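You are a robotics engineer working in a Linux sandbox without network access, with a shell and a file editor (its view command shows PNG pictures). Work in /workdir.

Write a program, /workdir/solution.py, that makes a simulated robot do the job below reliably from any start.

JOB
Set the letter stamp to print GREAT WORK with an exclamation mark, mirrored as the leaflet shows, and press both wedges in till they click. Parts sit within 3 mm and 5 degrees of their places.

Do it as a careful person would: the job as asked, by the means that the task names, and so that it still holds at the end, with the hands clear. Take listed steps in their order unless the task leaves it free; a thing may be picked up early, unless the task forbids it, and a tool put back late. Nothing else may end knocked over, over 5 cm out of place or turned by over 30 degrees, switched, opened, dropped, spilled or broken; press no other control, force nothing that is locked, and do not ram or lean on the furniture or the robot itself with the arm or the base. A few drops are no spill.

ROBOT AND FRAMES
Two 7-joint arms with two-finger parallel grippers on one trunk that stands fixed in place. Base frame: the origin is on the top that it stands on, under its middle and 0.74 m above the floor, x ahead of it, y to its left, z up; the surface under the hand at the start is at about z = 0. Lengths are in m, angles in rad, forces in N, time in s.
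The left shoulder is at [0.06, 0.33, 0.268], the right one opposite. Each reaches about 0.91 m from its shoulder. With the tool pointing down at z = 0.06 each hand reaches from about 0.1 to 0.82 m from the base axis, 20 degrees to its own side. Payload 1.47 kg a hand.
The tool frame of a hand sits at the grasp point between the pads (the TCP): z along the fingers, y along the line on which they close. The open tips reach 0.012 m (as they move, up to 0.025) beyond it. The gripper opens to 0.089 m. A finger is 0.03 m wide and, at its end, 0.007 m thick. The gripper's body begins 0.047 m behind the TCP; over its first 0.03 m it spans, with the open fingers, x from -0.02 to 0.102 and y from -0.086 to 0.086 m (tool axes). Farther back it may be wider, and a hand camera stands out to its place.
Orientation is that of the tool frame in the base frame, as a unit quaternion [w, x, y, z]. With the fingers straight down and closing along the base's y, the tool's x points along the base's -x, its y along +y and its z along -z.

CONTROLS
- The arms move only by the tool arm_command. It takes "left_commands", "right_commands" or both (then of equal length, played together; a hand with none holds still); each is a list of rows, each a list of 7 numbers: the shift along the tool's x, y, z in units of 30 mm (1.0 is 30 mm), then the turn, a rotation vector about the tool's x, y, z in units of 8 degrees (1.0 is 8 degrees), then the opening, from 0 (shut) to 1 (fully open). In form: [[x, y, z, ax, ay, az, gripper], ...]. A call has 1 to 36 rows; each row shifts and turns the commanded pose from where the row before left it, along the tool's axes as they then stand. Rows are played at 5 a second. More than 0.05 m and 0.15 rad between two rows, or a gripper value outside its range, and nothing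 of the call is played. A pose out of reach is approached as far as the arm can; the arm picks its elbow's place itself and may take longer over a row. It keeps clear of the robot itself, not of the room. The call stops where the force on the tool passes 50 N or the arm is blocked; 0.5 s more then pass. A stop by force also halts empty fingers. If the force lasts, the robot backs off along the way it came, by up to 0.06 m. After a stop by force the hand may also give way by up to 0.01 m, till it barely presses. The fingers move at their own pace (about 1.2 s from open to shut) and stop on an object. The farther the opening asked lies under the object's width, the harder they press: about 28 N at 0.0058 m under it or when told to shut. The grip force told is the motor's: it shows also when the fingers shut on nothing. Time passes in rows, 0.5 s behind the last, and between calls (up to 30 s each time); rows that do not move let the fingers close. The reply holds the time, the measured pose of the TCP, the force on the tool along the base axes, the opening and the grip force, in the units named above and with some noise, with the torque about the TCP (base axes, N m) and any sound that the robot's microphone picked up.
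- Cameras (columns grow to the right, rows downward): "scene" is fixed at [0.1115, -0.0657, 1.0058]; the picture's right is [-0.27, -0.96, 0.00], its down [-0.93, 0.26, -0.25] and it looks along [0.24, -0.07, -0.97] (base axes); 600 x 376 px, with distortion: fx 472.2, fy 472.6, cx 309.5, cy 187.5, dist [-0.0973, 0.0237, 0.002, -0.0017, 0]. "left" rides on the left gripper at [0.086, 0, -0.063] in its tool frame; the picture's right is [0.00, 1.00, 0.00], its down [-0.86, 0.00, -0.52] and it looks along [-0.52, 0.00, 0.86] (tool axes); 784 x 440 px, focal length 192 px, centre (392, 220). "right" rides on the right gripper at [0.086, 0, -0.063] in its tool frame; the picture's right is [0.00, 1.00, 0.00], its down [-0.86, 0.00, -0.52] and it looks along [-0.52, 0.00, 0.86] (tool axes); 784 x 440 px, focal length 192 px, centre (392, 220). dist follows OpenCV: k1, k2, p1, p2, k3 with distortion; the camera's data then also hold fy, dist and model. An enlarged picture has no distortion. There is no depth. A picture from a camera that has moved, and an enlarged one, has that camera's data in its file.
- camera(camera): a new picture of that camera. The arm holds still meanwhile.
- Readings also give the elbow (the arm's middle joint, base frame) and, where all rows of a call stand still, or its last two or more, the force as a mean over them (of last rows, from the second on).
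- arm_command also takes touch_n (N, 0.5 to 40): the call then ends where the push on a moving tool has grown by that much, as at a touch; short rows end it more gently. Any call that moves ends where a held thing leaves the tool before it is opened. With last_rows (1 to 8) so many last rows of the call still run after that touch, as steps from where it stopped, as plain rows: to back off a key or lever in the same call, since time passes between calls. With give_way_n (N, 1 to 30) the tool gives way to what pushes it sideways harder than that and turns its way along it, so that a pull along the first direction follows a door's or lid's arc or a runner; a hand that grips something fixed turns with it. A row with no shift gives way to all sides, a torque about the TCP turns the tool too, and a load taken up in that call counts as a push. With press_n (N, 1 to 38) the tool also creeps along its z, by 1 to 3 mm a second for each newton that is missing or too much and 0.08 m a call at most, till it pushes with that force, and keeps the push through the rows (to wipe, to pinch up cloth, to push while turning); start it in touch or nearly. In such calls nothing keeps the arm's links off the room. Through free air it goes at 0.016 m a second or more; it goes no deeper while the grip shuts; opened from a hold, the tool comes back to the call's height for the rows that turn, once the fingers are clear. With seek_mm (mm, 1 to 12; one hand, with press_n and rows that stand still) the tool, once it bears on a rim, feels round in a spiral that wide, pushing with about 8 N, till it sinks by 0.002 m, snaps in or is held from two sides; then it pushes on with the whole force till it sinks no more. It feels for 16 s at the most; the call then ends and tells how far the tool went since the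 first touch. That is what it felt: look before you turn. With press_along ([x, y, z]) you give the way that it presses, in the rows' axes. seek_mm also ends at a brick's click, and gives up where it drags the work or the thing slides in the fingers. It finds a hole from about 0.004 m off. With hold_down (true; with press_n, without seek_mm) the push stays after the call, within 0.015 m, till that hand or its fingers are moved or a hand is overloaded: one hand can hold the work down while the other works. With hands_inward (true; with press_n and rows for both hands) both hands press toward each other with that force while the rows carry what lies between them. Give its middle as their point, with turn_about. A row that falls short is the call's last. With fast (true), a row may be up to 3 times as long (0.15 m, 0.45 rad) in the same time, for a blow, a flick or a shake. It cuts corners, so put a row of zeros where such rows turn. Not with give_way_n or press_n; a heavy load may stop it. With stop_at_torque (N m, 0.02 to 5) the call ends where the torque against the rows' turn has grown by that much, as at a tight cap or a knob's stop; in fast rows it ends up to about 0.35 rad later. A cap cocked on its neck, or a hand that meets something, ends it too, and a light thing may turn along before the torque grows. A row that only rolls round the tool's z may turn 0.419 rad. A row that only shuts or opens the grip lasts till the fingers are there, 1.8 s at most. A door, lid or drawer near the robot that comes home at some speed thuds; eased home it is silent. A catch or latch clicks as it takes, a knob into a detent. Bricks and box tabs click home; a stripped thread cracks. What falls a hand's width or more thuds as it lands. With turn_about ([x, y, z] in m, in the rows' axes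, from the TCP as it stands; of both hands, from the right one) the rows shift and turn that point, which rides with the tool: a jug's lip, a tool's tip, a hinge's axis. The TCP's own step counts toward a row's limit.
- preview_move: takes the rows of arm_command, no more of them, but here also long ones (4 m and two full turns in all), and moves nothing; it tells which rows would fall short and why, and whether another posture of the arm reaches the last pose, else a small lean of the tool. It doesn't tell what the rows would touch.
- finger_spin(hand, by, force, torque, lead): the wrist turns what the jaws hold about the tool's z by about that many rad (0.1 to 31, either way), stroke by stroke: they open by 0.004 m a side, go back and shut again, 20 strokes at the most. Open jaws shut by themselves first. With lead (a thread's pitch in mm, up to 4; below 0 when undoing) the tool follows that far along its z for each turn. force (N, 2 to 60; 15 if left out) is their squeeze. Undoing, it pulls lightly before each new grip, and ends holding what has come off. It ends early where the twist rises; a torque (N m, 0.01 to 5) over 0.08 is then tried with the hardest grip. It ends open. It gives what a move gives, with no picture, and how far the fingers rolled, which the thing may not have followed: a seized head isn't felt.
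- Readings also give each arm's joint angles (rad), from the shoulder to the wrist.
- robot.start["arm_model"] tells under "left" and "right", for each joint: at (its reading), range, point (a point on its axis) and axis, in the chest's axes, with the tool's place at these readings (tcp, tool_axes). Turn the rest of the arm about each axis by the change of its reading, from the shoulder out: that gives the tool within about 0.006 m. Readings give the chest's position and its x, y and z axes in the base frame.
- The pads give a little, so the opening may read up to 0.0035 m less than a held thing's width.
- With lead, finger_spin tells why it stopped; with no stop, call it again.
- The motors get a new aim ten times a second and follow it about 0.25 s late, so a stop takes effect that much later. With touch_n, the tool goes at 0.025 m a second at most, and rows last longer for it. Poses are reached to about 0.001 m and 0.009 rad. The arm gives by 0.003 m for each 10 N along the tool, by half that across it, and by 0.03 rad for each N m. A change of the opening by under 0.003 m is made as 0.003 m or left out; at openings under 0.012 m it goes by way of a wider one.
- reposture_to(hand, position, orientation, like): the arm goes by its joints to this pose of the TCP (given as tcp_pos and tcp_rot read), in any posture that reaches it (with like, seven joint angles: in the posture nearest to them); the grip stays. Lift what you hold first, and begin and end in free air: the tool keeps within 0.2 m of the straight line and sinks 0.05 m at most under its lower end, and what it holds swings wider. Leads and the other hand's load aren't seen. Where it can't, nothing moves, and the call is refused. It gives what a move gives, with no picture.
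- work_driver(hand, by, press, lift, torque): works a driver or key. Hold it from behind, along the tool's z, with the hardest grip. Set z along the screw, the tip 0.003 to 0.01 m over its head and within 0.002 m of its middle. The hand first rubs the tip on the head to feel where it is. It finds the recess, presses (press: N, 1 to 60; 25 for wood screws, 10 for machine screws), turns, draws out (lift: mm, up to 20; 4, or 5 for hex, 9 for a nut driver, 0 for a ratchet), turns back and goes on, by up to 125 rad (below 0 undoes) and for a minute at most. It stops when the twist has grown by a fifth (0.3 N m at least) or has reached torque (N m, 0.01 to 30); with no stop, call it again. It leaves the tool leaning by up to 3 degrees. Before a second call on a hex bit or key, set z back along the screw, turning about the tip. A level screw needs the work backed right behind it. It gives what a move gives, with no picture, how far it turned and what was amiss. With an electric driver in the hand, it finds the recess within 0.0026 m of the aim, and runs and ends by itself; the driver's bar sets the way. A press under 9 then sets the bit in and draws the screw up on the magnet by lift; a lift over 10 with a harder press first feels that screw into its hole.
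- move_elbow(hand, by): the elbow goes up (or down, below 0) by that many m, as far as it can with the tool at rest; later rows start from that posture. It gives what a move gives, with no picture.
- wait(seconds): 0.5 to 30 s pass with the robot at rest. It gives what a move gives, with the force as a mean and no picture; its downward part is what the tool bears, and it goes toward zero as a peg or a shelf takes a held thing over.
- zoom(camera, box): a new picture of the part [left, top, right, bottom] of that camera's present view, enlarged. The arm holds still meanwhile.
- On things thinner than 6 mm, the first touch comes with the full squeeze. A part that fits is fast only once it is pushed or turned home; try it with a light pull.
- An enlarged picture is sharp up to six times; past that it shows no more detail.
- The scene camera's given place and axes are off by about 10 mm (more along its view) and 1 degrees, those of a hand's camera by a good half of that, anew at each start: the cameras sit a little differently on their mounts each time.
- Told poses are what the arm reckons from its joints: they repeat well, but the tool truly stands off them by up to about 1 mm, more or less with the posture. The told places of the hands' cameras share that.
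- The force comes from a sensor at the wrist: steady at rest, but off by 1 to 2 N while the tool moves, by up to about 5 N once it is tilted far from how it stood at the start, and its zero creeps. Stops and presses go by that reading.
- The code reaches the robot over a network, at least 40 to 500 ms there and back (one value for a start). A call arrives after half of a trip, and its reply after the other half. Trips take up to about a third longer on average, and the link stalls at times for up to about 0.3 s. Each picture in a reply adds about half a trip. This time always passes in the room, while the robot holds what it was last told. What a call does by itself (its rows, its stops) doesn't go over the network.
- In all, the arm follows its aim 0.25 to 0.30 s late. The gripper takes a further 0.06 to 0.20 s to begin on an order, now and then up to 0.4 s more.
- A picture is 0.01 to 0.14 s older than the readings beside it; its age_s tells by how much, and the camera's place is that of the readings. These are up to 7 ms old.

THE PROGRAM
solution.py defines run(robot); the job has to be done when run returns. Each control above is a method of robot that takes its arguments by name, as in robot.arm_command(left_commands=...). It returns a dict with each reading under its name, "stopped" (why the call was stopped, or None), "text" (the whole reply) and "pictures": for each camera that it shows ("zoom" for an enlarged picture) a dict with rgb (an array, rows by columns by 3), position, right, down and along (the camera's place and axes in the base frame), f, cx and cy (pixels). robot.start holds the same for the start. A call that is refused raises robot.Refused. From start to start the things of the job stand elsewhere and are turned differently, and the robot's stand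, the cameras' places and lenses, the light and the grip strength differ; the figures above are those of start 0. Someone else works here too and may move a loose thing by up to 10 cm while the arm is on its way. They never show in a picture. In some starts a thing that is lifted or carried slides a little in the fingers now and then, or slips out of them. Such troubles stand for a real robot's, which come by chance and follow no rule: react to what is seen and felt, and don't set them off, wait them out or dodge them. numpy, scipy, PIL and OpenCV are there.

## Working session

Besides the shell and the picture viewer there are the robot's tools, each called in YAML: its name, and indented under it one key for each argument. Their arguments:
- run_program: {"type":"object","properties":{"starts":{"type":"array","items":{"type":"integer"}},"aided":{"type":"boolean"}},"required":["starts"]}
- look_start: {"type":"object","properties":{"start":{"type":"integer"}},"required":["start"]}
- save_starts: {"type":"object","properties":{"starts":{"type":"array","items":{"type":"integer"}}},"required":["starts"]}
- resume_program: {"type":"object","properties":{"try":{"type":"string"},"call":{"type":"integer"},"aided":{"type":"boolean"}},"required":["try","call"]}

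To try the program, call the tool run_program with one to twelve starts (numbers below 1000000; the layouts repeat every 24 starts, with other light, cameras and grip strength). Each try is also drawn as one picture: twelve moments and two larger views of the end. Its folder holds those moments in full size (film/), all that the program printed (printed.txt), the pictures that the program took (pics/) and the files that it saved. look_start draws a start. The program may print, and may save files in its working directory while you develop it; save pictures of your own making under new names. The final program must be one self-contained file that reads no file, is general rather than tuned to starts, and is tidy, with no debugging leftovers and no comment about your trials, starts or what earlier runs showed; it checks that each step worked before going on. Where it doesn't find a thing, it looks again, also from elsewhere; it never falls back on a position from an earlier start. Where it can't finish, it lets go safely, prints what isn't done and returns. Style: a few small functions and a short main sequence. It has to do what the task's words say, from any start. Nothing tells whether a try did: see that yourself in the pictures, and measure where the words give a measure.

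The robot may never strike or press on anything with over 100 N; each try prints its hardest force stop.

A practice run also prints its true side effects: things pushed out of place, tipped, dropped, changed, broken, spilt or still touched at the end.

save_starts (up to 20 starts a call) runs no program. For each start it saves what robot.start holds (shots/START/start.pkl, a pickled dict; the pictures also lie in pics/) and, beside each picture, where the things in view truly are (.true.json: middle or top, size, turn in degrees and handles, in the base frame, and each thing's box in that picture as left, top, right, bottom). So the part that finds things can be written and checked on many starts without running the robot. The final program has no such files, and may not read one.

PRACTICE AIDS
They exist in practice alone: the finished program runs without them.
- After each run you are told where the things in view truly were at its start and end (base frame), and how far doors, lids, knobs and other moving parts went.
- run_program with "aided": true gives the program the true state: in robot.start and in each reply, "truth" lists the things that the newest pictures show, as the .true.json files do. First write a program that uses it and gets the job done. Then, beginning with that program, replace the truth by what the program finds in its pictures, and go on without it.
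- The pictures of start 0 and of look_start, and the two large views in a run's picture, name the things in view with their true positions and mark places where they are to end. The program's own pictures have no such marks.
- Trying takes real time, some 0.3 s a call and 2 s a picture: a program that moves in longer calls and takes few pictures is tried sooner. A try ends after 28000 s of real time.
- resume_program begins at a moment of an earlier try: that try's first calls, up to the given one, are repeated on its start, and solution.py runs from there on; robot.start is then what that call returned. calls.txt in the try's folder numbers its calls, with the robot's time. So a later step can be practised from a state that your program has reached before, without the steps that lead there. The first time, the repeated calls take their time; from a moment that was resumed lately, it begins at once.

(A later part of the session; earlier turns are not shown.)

run_program:
  starts: [132,133,134,135,136,137,138,139,140,141,142,143]

```text
start 132: the program ran to its end; ended at 893 s after 538 calls; force stops 0; side effects: none; picture: runs/044_start132/film.png
truly, at the start (base frame, m): line bar middle [0.397, -0.181, 0.007], turned 60.0 degrees; letter g block middle [0.292, -0.201, 0.014], turned -169.0 degrees; letter r block middle [0.36, 0.031, 0.014], turned 44.0 degrees; letter e block middle [0.095, -0.08, 0.014], turned -50.0 degrees; letter a block middle [0.169, -0.305, 0.014], turned 20.0 degrees; letter t block middle [0.404, 0.176, 0.014], turned -39.0 degrees; letter w block middle [0.125, 0.173, 0.014], turned 26.0 degrees; letter o block middle [0.297, 0.095, 0.014], turned 137.0 degrees; letter r block middle [0.1, -0.142,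 0.014], turned 77.0 degrees; letter k block middle [0.157, -0.161, 0.014], turned 119.0 degrees; exclamation mark block middle [0.147, -0.045, 0.014], turned 73.0 degrees; locking wedge middle [0.239, 0.086, 0.007], turned -116.0 degrees; locking wedge middle [0.32, -0.265, 0.007], turned 62.0 degrees; letter stamp leaflet middle [0.566, -0.077, 0.133], turned -90.0 degrees; letter frame middle [0.285, -0.06, 0.012], turned -90.0 degrees
truly, at the end (base frame, m): line bar middle [0.285, -0.059, 0.019], turned -90.0 degrees; letter g block middle [0.306, -0.11, 0.026], turned -90.0 degrees; letter r block middle [0.305, -0.087, 0.026], turned -90.0 degrees; letter e block middle [0.305, -0.067, 0.026], turned -90.0 degrees; letter a block middle [0.306, -0.045, 0.026], turned -91.0 degrees; letter t block middle [0.305, -0.022, 0.026], turned -90.0 degrees; letter w block middle [0.264, -0.108, 0.026], turned -89.0 degrees; letter o block middle [0.264, -0.082, 0.026], turned 90.0 degrees; letter r block middle [0.264, -0.06, 0.026], turned -90.0 degrees; letter k block middle [0.265, -0.038, 0.026], turned -90.0 degrees; exclamation mark block middle [0.264, -0.02, 0.026], turned -90.0 degrees; locking wedge middle [0.306, -0.004, 0.024], turned -90.0 degrees; locking wedge middle [0.264, -0.004, 0.024], turned 90.0 degrees; letter frame middle [0.285, -0.06, 0.012], turned -90.0 degrees; letter stamp leaflet middle [0.566, -0.077, 0.133], turned -90.0 degrees; roller frame middle [0.29, 0.58, 0.068], turned -90.0 degrees
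Trying again: the wedge is not where it was.
Trying again: the wedge slipped out.

start 133: the program ran to its end; ended at 687 s after 451 calls; force stops 0; side effects: none; picture: runs/044_start133/film.png
truly, at the start (base frame, m): line bar middle [0.392, -0.491, 0.007], turned -114.0 degrees; letter g block middle [0.239, -0.68, 0.014], turned 77.0 degrees; letter r block middle [0.217, -0.192, 0.014], turned -177.0 degrees; letter e block middle [0.264, -0.568, 0.014], turned -113.0 degrees; letter a block middle [0.309, -0.572, 0.014], turned -9.0 degrees; letter t block middle [0.369, -0.256, 0.014], turned 57.0 degrees; letter w block middle [0.289, -0.158, 0.014], turned -143.0 degrees; letter o block middle [0.447, -0.14, 0.014], turned -27.0 degrees; letter r block middle [0.364, -0.609, 0.014], turned 135.0 degrees; letter k block middle [0.293, -0.675, 0.014], turned 149.0 degrees; exclamation mark block middle [0.117, -0.496, 0.014], turned -47.0 degrees; locking wedge middle [0.116, -0.093, 0.007], turned -165.0 degrees; locking wedge middle [0.103, -0.581, 0.007], turned 9.0 degrees; wooden grip middle [0.395, 0.055, 0.048], turned -90.0 degrees; yellow ink roller middle [0.32, 0.055, 0.01], turned -90.0 degrees; knurled nut middle [0.415, 0.135, 0.006], turned -90.0 degrees
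truly, at the end (base frame, m): line bar middle [0.285, -0.36, 0.019], turned -90.0 degrees; letter g block middle [0.306, -0.41, 0.026], turned -90.0 degrees; letter r block middle [0.305, -0.388, 0.026], turned -90.0 degrees; letter e block middle [0.305, -0.368, 0.026], turned -89.0 degrees; letter a block middle [0.306, -0.346, 0.026], turned -89.0 degrees; letter t block middle [0.306, -0.323, 0.026], turned -90.0 degrees; letter w block middle [0.264, -0.409, 0.026], turned -90.0 degrees; letter o block middle [0.264, -0.383, 0.026], turned -90.0 degrees; letter r block middle [0.264, -0.361, 0.026], turned -90.0 degrees; letter k block middle [0.264, -0.34, 0.026], turned -90.0 degrees; exclamation mark block middle [0.264, -0.321, 0.026], turned -90.0 degrees; locking wedge middle [0.264, -0.305, 0.024], turned 90.0 degrees; locking wedge middle [0.305, -0.305, 0.024], turned 90.0 degrees; wooden grip middle [0.395, 0.055, 0.048], turned -90.0 degrees; yellow ink roller middle [0.32, 0.055, 0.01], turned -90.0 degrees; letter frame middle [0.285, -0.36, 0.012], turned -90.0 degrees
Trying again: the K is not where it was.

start 134: the program ran to its end; ended at 609 s after 431 calls; force stops 0; side effects: none; picture: runs/044_start134/film.png
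truly, at the start (base frame, m): line bar middle [0.36, -0.333, 0.007], turned -54.0 degrees; letter g block middle [0.388, 0.044, 0.014], turned -14.0 degrees; letter r block middle [0.429, -0.019, 0.014], turned 41.0 degrees; letter e block middle [0.213, -0.071, 0.014], turned -61.0 degrees; letter a block middle [0.167, -0.1, 0.014], turned 79.0 degrees; letter t block middle [0.299, 0.052, 0.014], turned -131.0 degrees; letter w block middle [0.485, -0.062, 0.014], turned 21.0 degrees; letter o block middle [0.442, 0.053, 0.014], turned 97.0 degrees; letter r block middle [0.136, -0.23, 0.014], turned -173.0 degrees; letter k block middle [0.492, -0.389, 0.014], turned 142.0 degrees; exclamation mark block middle [0.385, 0.101, 0.014], turned -84.0 degrees; locking wedge middle [0.315, 0.132, 0.007], turned 24.0 degrees; locking wedge middle [0.217, -0.252, 0.007], turned -38.0 degrees; letter stamp leaflet middle [0.623, -0.112, 0.133], turned -90.0 degrees; letter frame middle [0.335, -0.11, 0.012], turned -90.0 degrees; wooden grip middle [0.445, 0.305, 0.048], turned -90.0 degrees
truly, at the end (base frame, m): line bar middle [0.335, -0.11, 0.019], turned -90.0 degrees; letter g block middle [0.355, -0.161, 0.026], turned -90.0 degrees; letter r block middle [0.355, -0.138, 0.026], turned -90.0 degrees; letter e block middle [0.356, -0.118, 0.026], turned -90.0 degrees; letter a block middle [0.356, -0.097, 0.026], turned -90.0 degrees; letter t block middle [0.356, -0.074, 0.026], turned -90.0 degrees; letter w block middle [0.314, -0.159, 0.026], turned -90.0 degrees; letter o block middle [0.314, -0.132, 0.026], turned -90.0 degrees; letter r block middle [0.314, -0.11, 0.026], turned -90.0 degrees; letter k block middle [0.314, -0.089, 0.026], turned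 -90.0 degrees; exclamation mark block middle [0.314, -0.07, 0.026], turned -90.0 degrees; locking wedge middle [0.314, -0.055, 0.024], turned 90.0 degrees; locking wedge middle [0.356, -0.055, 0.024], turned 90.0 degrees; letter frame middle [0.335, -0.11, 0.012], turned -90.0 degrees; letter stamp leaflet middle [0.623, -0.112, 0.133], turned -90.0 degrees; roller frame middle [0.34, 0.53, 0.068], turned -90.0 degrees
Trying again: the ! is not where it was.

start 135: the program ran to its end; ended at 677 s after 461 calls; force stops 0; side effects: none; picture: runs/044_start135/film.png
truly, at the start (base frame, m): line bar middle [0.386, -0.125, 0.007], turned -66.0 degrees; letter g block middle [0.233, -0.325, 0.014], turned 119.0 degrees; letter r block middle [0.308, -0.236, 0.014], turned -8.0 degrees; letter e block middle [0.048, -0.205, 0.014], turned -80.0 degrees; letter a block middle [0.185, 0.19, 0.014], turned 157.0 degrees; letter t block middle [0.116, 0.128, 0.014], turned 127.0 degrees; letter w block middle [0.274, 0.109, 0.014], turned 25.0 degrees; letter o block middle [0.186, 0.028, 0.014], turned 102.0 degrees; letter r block middle [0.331, -0.303, 0.014], turned -82.0 degrees; letter k block middle [0.152, -0.05, 0.014], turned -49.0 degrees; exclamation mark block middle [0.102, -0.131, 0.014], turned -78.0 degrees; locking wedge middle [0.163, -0.123, 0.007], turned -11.0 degrees; locking wedge middle [0.276, -0.39, 0.007], turned 125.0 degrees; letter stamp leaflet middle [0.556, -0.04, 0.133], turned -88.0 degrees; letter frame middle [0.285, -0.06, 0.012], turned -90.0 degrees; wooden grip middle [0.395, 0.355, 0.048], turned -90.0 degrees
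truly, at the end (base frame, m): line bar middle [0.285, -0.061, 0.019], turned -90.0 degrees; letter g block middle [0.306, -0.111, 0.026], turned -90.0 degrees; letter r block middle [0.306, -0.089, 0.026], turned -90.0 degrees; letter e block middle [0.306, -0.068, 0.026], turned -90.0 degrees; letter a block middle [0.306, -0.047, 0.026], turned -90.0 degrees; letter t block middle [0.306, -0.023, 0.026], turned -90.0 degrees; letter w block middle [0.264, -0.109, 0.026], turned -91.0 degrees; letter o block middle [0.264, -0.083, 0.026], turned 89.0 degrees; letter r block middle [0.264, -0.061, 0.026], turned -90.0 degrees; letter k block middle [0.264, -0.039, 0.026], turned -90.0 degrees; exclamation mark block middle [0.265, -0.02, 0.026], turned -90.0 degrees; locking wedge middle [0.306, -0.006, 0.024], turned 90.0 degrees; locking wedge middle [0.265, -0.006, 0.024], turned 90.0 degrees; letter frame middle [0.285, -0.061, 0.012], turned -90.0 degrees; letter stamp leaflet middle [0.556, -0.04, 0.133], turned -88.0 degrees; roller stamp leaflet middle [0.558, 0.58, 0.133], turned -90.0 degrees
Trying again: the bar lies otherwise than expected.
Trying again: the bar lies otherwise than expected.
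Trying again: the bar lies otherwise than expected.
Trying again: the wedge lies otherwise than expected.

start 136: the program ran to its end; ended at 788 s after 425 calls; force stops 0; side effects: none; picture: runs/044_start136/film.png
truly, at the start (base frame, m): line bar middle [0.453, -0.035, 0.007], turned 60.0 degrees; letter g block middle [0.471, -0.242, 0.014], turned -95.0 degrees; letter r block middle [0.369, 0.141, 0.014], turned 63.0 degrees; letter e block middle [0.38, -0.424, 0.014], turned 29.0 degrees; letter a block middle [0.464, -0.186, 0.014], turned -171.0 degrees; letter t block middle [0.218, -0.091, 0.014], turned -6.0 degrees; letter w block middle [0.346, -0.348, 0.014], turned 166.0 degrees; letter o block middle [0.361, -0.29, 0.014], turned 88.0 degrees; letter r block middle [0.573, -0.4, 0.014], turned -12.0 degrees; letter k block middle [0.168, -0.287, 0.014], turned 145.0 degrees; exclamation mark block middle [0.225, -0.236, 0.014], turned -159.0 degrees; locking wedge middle [0.251, -0.01, 0.007], turned 104.0 degrees; locking wedge middle [0.424, -0.261, 0.007], turned 14.0 degrees; letter stamp leaflet middle [0.609, -0.11, 0.133], turned -90.0 degrees; letter frame middle [0.335, -0.11, 0.012], turned -90.0 degrees; wooden grip middle [0.445, 0.305, 0.048], turned -90.0 degrees
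truly, at the end (base frame, m): line bar middle [0.335, -0.11, 0.019], turned -90.0 degrees; letter g block middle [0.355, -0.16, 0.026], turned -90.0 degrees; letter r block middle [0.356, -0.137, 0.026], turned -90.0 degrees; letter e block middle [0.356, -0.116, 0.026], turned -90.0 degrees; letter a block middle [0.356, -0.095, 0.026], turned -90.0 degrees; letter t block middle [0.355, -0.072, 0.026], turned -90.0 degrees; letter w block middle [0.314, -0.158, 0.026], turned -90.0 degrees; letter o block middle [0.314, -0.133, 0.026], turned -90.0 degrees; letter r block middle [0.314, -0.11, 0.026], turned -90.0 degrees; letter k block middle [0.314, -0.088, 0.026], turned -90.0 degrees; exclamation mark block middle [0.314, -0.07, 0.026], turned -90.0 degrees; locking wedge middle [0.356, -0.054, 0.024], turned 90.0 degrees; locking wedge middle [0.314, -0.055, 0.024], turned 91.0 degrees; letter frame middle [0.335, -0.11, 0.012], turned -90.0 degrees; letter stamp leaflet middle [0.609, -0.11, 0.133], turned -90.0 degrees

start 137: the program ran to its end; ended at 578 s after 406 calls; force stops 0; side effects: none; picture: runs/044_start137/film.png
truly, at the start (base frame, m): line bar middle [0.452, -0.174, 0.007], turned 82.0 degrees; letter g block middle [0.514, -0.42, 0.014], turned 155.0 degrees; letter r block middle [0.133, -0.046, 0.014], turned -41.0 degrees; letter e block middle [0.452, -0.069, 0.014], turned 41.0 degrees; letter a block middle [0.193, -0.024, 0.014], turned 74.0 degrees; letter t block middle [0.242, -0.069, 0.014], turned -128.0 degrees; letter w block middle [0.366, -0.323, 0.014], turned 24.0 degrees; letter o block middle [0.3, 0.097, 0.014], turned -60.0 degrees; letter r block middle [0.493, -0.337, 0.014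], turned -89.0 degrees; letter k block middle [0.212, -0.136, 0.014], turned 48.0 degrees; exclamation mark block middle [0.258, -0.239, 0.014], turned 112.0 degrees; locking wedge middle [0.412, 0.222, 0.007], turned -142.0 degrees; locking wedge middle [0.199, -0.21, 0.007], turned -29.0 degrees; letter stamp leaflet middle [0.615, -0.094, 0.133], turned -92.0 degrees; letter frame middle [0.335, -0.11, 0.012], turned -90.0 degrees; wooden grip middle [0.445, 0.305, 0.048], turned -90.0 degrees
truly, at the end (base frame, m): line bar middle [0.335, -0.11, 0.019], turned -90.0 degrees; letter g block middle [0.356, -0.161, 0.026], turned -90.0 degrees; letter r block middle [0.356, -0.138, 0.026], turned -90.0 degrees; letter e block middle [0.355, -0.118, 0.026], turned -90.0 degrees; letter a block middle [0.356, -0.096, 0.026], turned -90.0 degrees; letter t block middle [0.356, -0.073, 0.026], turned -90.0 degrees; letter w block middle [0.314, -0.158, 0.026], turned -91.0 degrees; letter o block middle [0.314, -0.133, 0.026], turned -91.0 degrees; letter r block middle [0.314, -0.11, 0.026], turned -90.0 degrees; letter k block middle [0.314, -0.089, 0.026], turned -90.0 degrees; exclamation mark block middle [0.315, -0.069, 0.026], turned -90.0 degrees; locking wedge middle [0.314, -0.055, 0.024], turned 90.0 degrees; locking wedge middle [0.356, -0.055, 0.024], turned 90.0 degrees; letter frame middle [0.335, -0.11, 0.012], turned -90.0 degrees; letter stamp leaflet middle [0.615, -0.094, 0.133], turned -92.0 degrees; roller frame middle [0.34, 0.53, 0.068], turned -90.0 degrees
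Trying again: the wedge lies otherwise than expected.

start 138: the program ran to its end; ended at 699 s after 418 calls; force stops 0; side effects: none; picture: runs/044_start138/film.png
truly, at the start (base frame, m): line bar middle [0.443, -0.26, 0.007], turned 101.0 degrees; letter g block middle [0.305, -0.402, 0.014], turned -5.0 degrees; letter r block middle [0.389, 0.103, 0.014], turned 113.0 degrees; letter e block middle [0.237, -0.041, 0.014], turned 14.0 degrees; letter a block middle [0.256, 0.071, 0.014], turned -70.0 degrees; letter t block middle [0.164, -0.046, 0.014], turned 87.0 degrees; letter w block middle [0.217, -0.268, 0.014], turned 148.0 degrees; letter o block middle [0.464, -0.048, 0.014], turned 168.0 degrees; letter r block middle [0.36, -0.408, 0.014], turned 4.0 degrees; letter k block middle [0.213, -0.09, 0.014], turned 30.0 degrees; exclamation mark block middle [0.327, 0.122, 0.014], turned 89.0 degrees; locking wedge middle [0.208, -0.2, 0.007], turned 174.0 degrees; locking wedge middle [0.211, -0.139, 0.007], turned 33.0 degrees; letter stamp leaflet middle [0.609, -0.11, 0.133], turned -90.0 degrees; letter frame middle [0.335, -0.11, 0.012], turned -90.0 degrees; wooden grip middle [0.445, 0.305, 0.048], turned -90.0 degrees
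truly, at the end (base frame, m): line bar middle [0.335, -0.11, 0.019], turned 90.0 degrees; letter g block middle [0.355, -0.159, 0.026], turned -90.0 degrees; letter r block middle [0.356, -0.137, 0.026], turned -91.0 degrees; letter e block middle [0.356, -0.116, 0.026], turned -90.0 degrees; letter a block middle [0.356, -0.095, 0.026], turned -90.0 degrees; letter t block middle [0.356, -0.072, 0.026], turned -90.0 degrees; letter w block middle [0.314, -0.159, 0.026], turned -90.0 degrees; letter o block middle [0.314, -0.133, 0.026], turned -90.0 degrees; letter r block middle [0.314, -0.111, 0.026], turned -90.0 degrees; letter k block middle [0.314, -0.09, 0.026], turned -90.0 degrees; exclamation mark block middle [0.314, -0.069, 0.026], turned -90.0 degrees; locking wedge middle [0.314, -0.055, 0.024], turned 90.0 degrees; locking wedge middle [0.356, -0.055, 0.024], turned 90.0 degrees; letter frame middle [0.335, -0.11, 0.012], turned -90.0 degrees; letter stamp leaflet middle [0.609, -0.11, 0.133], turned -90.0 degrees; roller frame middle [0.34, 0.53, 0.068], turned -90.0 degrees

start 139: the program ran to its end; ended at 677 s after 410 calls; force stops 0; side effects: none; picture: runs/044_start139/film.png
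truly, at the start (base frame, m): line bar middle [0.462, -0.056, 0.007], turned 72.0 degrees; letter g block middle [0.187, -0.389, 0.014], turned 20.0 degrees; letter r block middle [0.231, 0.02, 0.014], turned -91.0 degrees; letter e block middle [0.268, -0.31, 0.014], turned 108.0 degrees; letter a block middle [0.439, 0.157, 0.014], turned -21.0 degrees; letter t block middle [0.369, 0.034, 0.014], turned -68.0 degrees; letter w block middle [0.43, -0.174, 0.014], turned -151.0 degrees; letter o block middle [0.181, 0.004, 0.014], turned -129.0 degrees; letter r block middle [0.202, -0.045, 0.014], turned -97.0 degrees; letter k block middle [0.483, -0.254, 0.014], turned 171.0 degrees; exclamation mark block middle [0.23, -0.123, 0.014], turned 114.0 degrees; locking wedge middle [0.415, 0.073, 0.007], turned -149.0 degrees; locking wedge middle [0.415, -0.247, 0.007], turned -21.0 degrees; letter frame middle [0.335, -0.11, 0.012], turned -90.0 degrees; letter stamp leaflet middle [0.611, -0.146, 0.133], turned -90.0 degrees; wooden grip middle [0.445, 0.305, 0.048], turned -90.0 degrees
truly, at the end (base frame, m): line bar middle [0.335, -0.11, 0.019], turned 90.0 degrees; letter g block middle [0.356, -0.16, 0.026], turned -90.0 degrees; letter r block middle [0.314, -0.111, 0.026], turned -90.0 degrees; letter e block middle [0.356, -0.117, 0.026], turned -90.0 degrees; letter a block middle [0.356, -0.095, 0.026], turned -90.0 degrees; letter t block middle [0.356, -0.072, 0.026], turned -90.0 degrees; letter w block middle [0.314, -0.159, 0.026], turned -90.0 degrees; letter o block middle [0.314, -0.133, 0.026], turned -91.0 degrees; letter r block middle [0.356, -0.137, 0.026], turned -90.0 degrees; letter k block middle [0.314, -0.089, 0.026], turned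 -90.0 degrees; exclamation mark block middle [0.314, -0.071, 0.026], turned -90.0 degrees; locking wedge middle [0.314, -0.055, 0.024], turned 90.0 degrees; locking wedge middle [0.356, -0.055, 0.024], turned 90.0 degrees; letter frame middle [0.335, -0.11, 0.012], turned -90.0 degrees; letter stamp leaflet middle [0.611, -0.146, 0.133], turned -90.0 degrees; roller frame middle [0.34, 0.53, 0.068], turned -90.0 degrees

start 140: the program ran to its end; ended at 670 s after 430 calls; force stops 0; side effects: none; picture: runs/044_start140/film.png
truly, at the start (base frame, m): line bar middle [0.403, -0.017, 0.007], turned -101.0 degrees; letter g block middle [0.335, -0.265, 0.014], turned -10.0 degrees; letter r block middle [0.395, -0.118, 0.014], turned 78.0 degrees; letter e block middle [0.183, -0.024, 0.014], turned 102.0 degrees; letter a block middle [0.384, 0.151, 0.014], turned 36.0 degrees; letter t block middle [0.122, 0.096, 0.014], turned 143.0 degrees; letter w block middle [0.366, -0.19, 0.014], turned -20.0 degrees; letter o block middle [0.22, 0.142, 0.014], turned -101.0 degrees; letter r block middle [0.157, -0.12, 0.014], turned -166.0 degrees; letter k block middle [0.165, -0.241, 0.014], turned 121.0 degrees; exclamation mark block middle [0.179, 0.059, 0.014], turned 162.0 degrees; locking wedge middle [0.309, 0.208, 0.007], turned 82.0 degrees; locking wedge middle [0.222, -0.221, 0.007], turned -1.0 degrees; letter stamp leaflet middle [0.556, -0.085, 0.133], turned -94.0 degrees; letter frame middle [0.285, -0.06, 0.012], turned -90.0 degrees; wooden grip middle [0.395, 0.355, 0.048], turned -90.0 degrees
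truly, at the end (base frame, m): line bar middle [0.285, -0.06, 0.019], turned 90.0 degrees; letter g block middle [0.306, -0.109, 0.026], turned -90.0 degrees; letter r block middle [0.306, -0.087, 0.026], turned -90.0 degrees; letter e block middle [0.306, -0.067, 0.026], turned -90.0 degrees; letter a block middle [0.306, -0.045, 0.026], turned -90.0 degrees; letter t block middle [0.306, -0.022, 0.026], turned -90.0 degrees; letter w block middle [0.265, -0.109, 0.026], turned -90.0 degrees; letter o block middle [0.264, -0.083, 0.026], turned 90.0 degrees; letter r block middle [0.265, -0.061, 0.026], turned -91.0 degrees; letter k block middle [0.264, -0.039, 0.026], turned -90.0 degrees; exclamation mark block middle [0.264, -0.02, 0.026], turned -90.0 degrees; locking wedge middle [0.264, -0.004, 0.024], turned 90.0 degrees; locking wedge middle [0.306, -0.004, 0.024], turned 90.0 degrees; letter frame middle [0.285, -0.06, 0.012], turned -90.0 degrees; letter stamp leaflet middle [0.556, -0.085, 0.133], turned -94.0 degrees; roller stamp leaflet middle [0.558, 0.58, 0.133], turned -90.0 degrees

start 141: the program ran to its end; ended at 715 s after 399 calls; force stops 0; side effects: none; picture: runs/044_start141/film.png
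truly, at the start (base frame, m): line bar middle [0.145, -0.066, 0.007], turned 44.0 degrees; letter g block middle [0.181, -0.16, 0.014], turned 7.0 degrees; letter r block middle [0.459, -0.168, 0.014], turned 36.0 degrees; letter e block middle [0.208, -0.249, 0.014], turned -16.0 degrees; letter a block middle [0.465, 0.03, 0.014], turned -19.0 degrees; letter t block middle [0.279, 0.119, 0.014], turned -91.0 degrees; letter w block middle [0.344, -0.398, 0.014], turned -157.0 degrees; letter o block middle [0.414, 0.117, 0.014], turned 59.0 degrees; letter r block middle [0.235, -0.125, 0.014], turned 115.0 degrees; letter k block middle [0.424, -0.257, 0.014], turned -93.0 degrees; exclamation mark block middle [0.241, -0.056, 0.014], turned -29.0 degrees; locking wedge middle [0.234, 0.092, 0.007], turned -170.0 degrees; locking wedge middle [0.267, -0.403, 0.007], turned -84.0 degrees; letter frame middle [0.335, -0.11, 0.012], turned -90.0 degrees; letter stamp leaflet middle [0.621, -0.074, 0.133], turned -90.0 degrees
truly, at the end (base frame, m): line bar middle [0.335, -0.11, 0.019], turned 90.0 degrees; letter g block middle [0.355, -0.16, 0.026], turned -90.0 degrees; letter r block middle [0.314, -0.11, 0.026], turned -90.0 degrees; letter e block middle [0.356, -0.118, 0.026], turned -90.0 degrees; letter a block middle [0.356, -0.096, 0.026], turned -90.0 degrees; letter t block middle [0.356, -0.072, 0.026], turned -90.0 degrees; letter w block middle [0.314, -0.158, 0.026], turned -90.0 degrees; letter o block middle [0.314, -0.133, 0.026], turned -90.0 degrees; letter r block middle [0.356, -0.138, 0.026], turned -90.0 degrees; letter k block middle [0.314, -0.088, 0.026], turned -90.0 degrees; exclamation mark block middle [0.314, -0.07, 0.026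], turned -90.0 degrees; locking wedge middle [0.355, -0.054, 0.024], turned 90.0 degrees; locking wedge middle [0.314, -0.055, 0.024], turned 90.0 degrees; letter frame middle [0.335, -0.11, 0.012], turned -90.0 degrees; letter stamp leaflet middle [0.621, -0.074, 0.133], turned -90.0 degrees; roller frame middle [0.34, 0.53, 0.068], turned -90.0 degrees

start 142: the program ran to its end; ended at 630 s after 428 calls; force stops 0; side effects: none; picture: runs/044_start142/film.png
truly, at the start (base frame, m): line bar middle [0.474, -0.023, 0.007], turned -80.0 degrees; letter g block middle [0.425, -0.365, 0.014], turned 142.0 degrees; letter r block middle [0.219, 0.054, 0.014], turned 177.0 degrees; letter e block middle [0.345, -0.402, 0.014], turned 149.0 degrees; letter a block middle [0.446, 0.147, 0.014], turned 180.0 degrees; letter t block middle [0.363, 0.092, 0.014], turned 51.0 degrees; letter w block middle [0.219, -0.021, 0.014], turned -17.0 degrees; letter o block middle [0.324, 0.174, 0.014], turned 77.0 degrees; letter r block middle [0.212, -0.275, 0.014], turned -173.0 degrees; letter k block middle [0.234, -0.143, 0.014], turned 2.0 degrees; exclamation mark block middle [0.323, 0.117, 0.014], turned 176.0 degrees; locking wedge middle [0.249, -0.198, 0.007], turned -7.0 degrees; locking wedge middle [0.433, -0.257, 0.007], turned -80.0 degrees; letter stamp leaflet middle [0.609, -0.11, 0.133], turned -90.0 degrees; letter frame middle [0.335, -0.11, 0.012], turned -90.0 degrees; wooden grip middle [0.445, 0.305, 0.048], turned -90.0 degrees
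truly, at the end (base frame, m): line bar middle [0.335, -0.11, 0.019], turned -90.0 degrees; letter g block middle [0.356, -0.16, 0.026], turned -90.0 degrees; letter r block middle [0.356, -0.136, 0.026], turned -90.0 degrees; letter e block middle [0.356, -0.116, 0.026], turned -90.0 degrees; letter a block middle [0.355, -0.095, 0.026], turned -90.0 degrees; letter t block middle [0.355, -0.072, 0.026], turned -90.0 degrees; letter w block middle [0.314, -0.158, 0.026], turned -90.0 degrees; letter o block middle [0.314, -0.132, 0.026], turned -90.0 degrees; letter r block middle [0.314, -0.11, 0.026], turned -90.0 degrees; letter k block middle [0.314, -0.088, 0.026], turned -90.0 degrees; exclamation mark block middle [0.314, -0.069, 0.026], turned -90.0 degrees; locking wedge middle [0.356, -0.055, 0.024], turned 90.0 degrees; locking wedge middle [0.314, -0.055, 0.024], turned 90.0 degrees; letter frame middle [0.335, -0.11, 0.012], turned -90.0 degrees; letter stamp leaflet middle [0.609, -0.11, 0.133], turned -90.0 degrees; roller frame middle [0.34, 0.53, 0.068], turned -90.0 degrees
Trying again: the ! lies otherwise than expected.

start 143: the program ran to its end; ended at 675 s after 430 calls; force stops 0; side effects: none; picture: runs/044_start143/film.png
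truly, at the start (base frame, m): line bar middle [0.45, -0.334, 0.007], turned -124.0 degrees; letter g block middle [0.421, -0.446, 0.014], turned 134.0 degrees; letter r block middle [0.459, -0.24, 0.014], turned -13.0 degrees; letter e block middle [0.376, -0.451, 0.014], turned -89.0 degrees; letter a block middle [0.215, -0.38, 0.014], turned 110.0 degrees; letter t block middle [0.421, 0.065, 0.014], turned -88.0 degrees; letter w block middle [0.416, -0.093, 0.014], turned 133.0 degrees; letter o block middle [0.359, -0.102, 0.014], turned 78.0 degrees; letter r block middle [0.441, -0.559, 0.014], turned -78.0 degrees; letter k block middle [0.478, -0.469, 0.014], turned -81.0 degrees; exclamation mark block middle [0.278, -0.1, 0.014], turned -28.0 degrees; locking wedge middle [0.372, 0.019, 0.007], turned 13.0 degrees; locking wedge middle [0.194, -0.299, 0.007], turned 50.0 degrees; letter frame middle [0.335, -0.26, 0.012], turned -90.0 degrees; letter stamp leaflet middle [0.614, -0.241, 0.133], turned -89.0 degrees; wooden grip middle [0.445, 0.155, 0.048], turned -90.0 degrees
truly, at the end (base frame, m): line bar middle [0.334, -0.26, 0.019], turned 89.0 degrees; letter g block middle [0.354, -0.311, 0.026], turned -91.0 degrees; letter r block middle [0.354, -0.288, 0.026], turned -91.0 degrees; letter e block middle [0.354, -0.268, 0.026], turned -92.0 degrees; letter a block middle [0.355, -0.246, 0.026], turned -91.0 degrees; letter t block middle [0.355, -0.222, 0.026], turned -91.0 degrees; letter w block middle [0.313, -0.308, 0.026], turned -91.0 degrees; letter o block middle [0.313, -0.282, 0.026], turned -91.0 degrees; letter r block middle [0.313, -0.26, 0.026], turned -91.0 degrees; letter k block middle [0.313, -0.237, 0.026], turned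 -91.0 degrees; exclamation mark block middle [0.314, -0.219, 0.026], turned -91.0 degrees; locking wedge middle [0.314, -0.204, 0.024], turned 89.0 degrees; locking wedge middle [0.355, -0.205, 0.024], turned 89.0 degrees; letter frame middle [0.334, -0.26, 0.012], turned -91.0 degrees; letter stamp leaflet middle [0.614, -0.241, 0.133], turned -89.0 degrees; wooden grip middle [0.445, 0.155, 0.048], turned -90.0 degrees
```

```bash
cd /workdir && wc -l solution.py && python -c "import ast;ast.parse(open('solution.py').read());print('ok')" && ls runs | tail -14 && grep -n "open(\|truth\|imwrite\|\.save" solution.py | head
```

```text
1484 solution.py
ok
042_start131
043_start124
044_start132
044_start133
044_start134
044_start135
044_start136
044_start137
044_start138
044_start139
044_start140
044_start141
044_start142
044_start143
```

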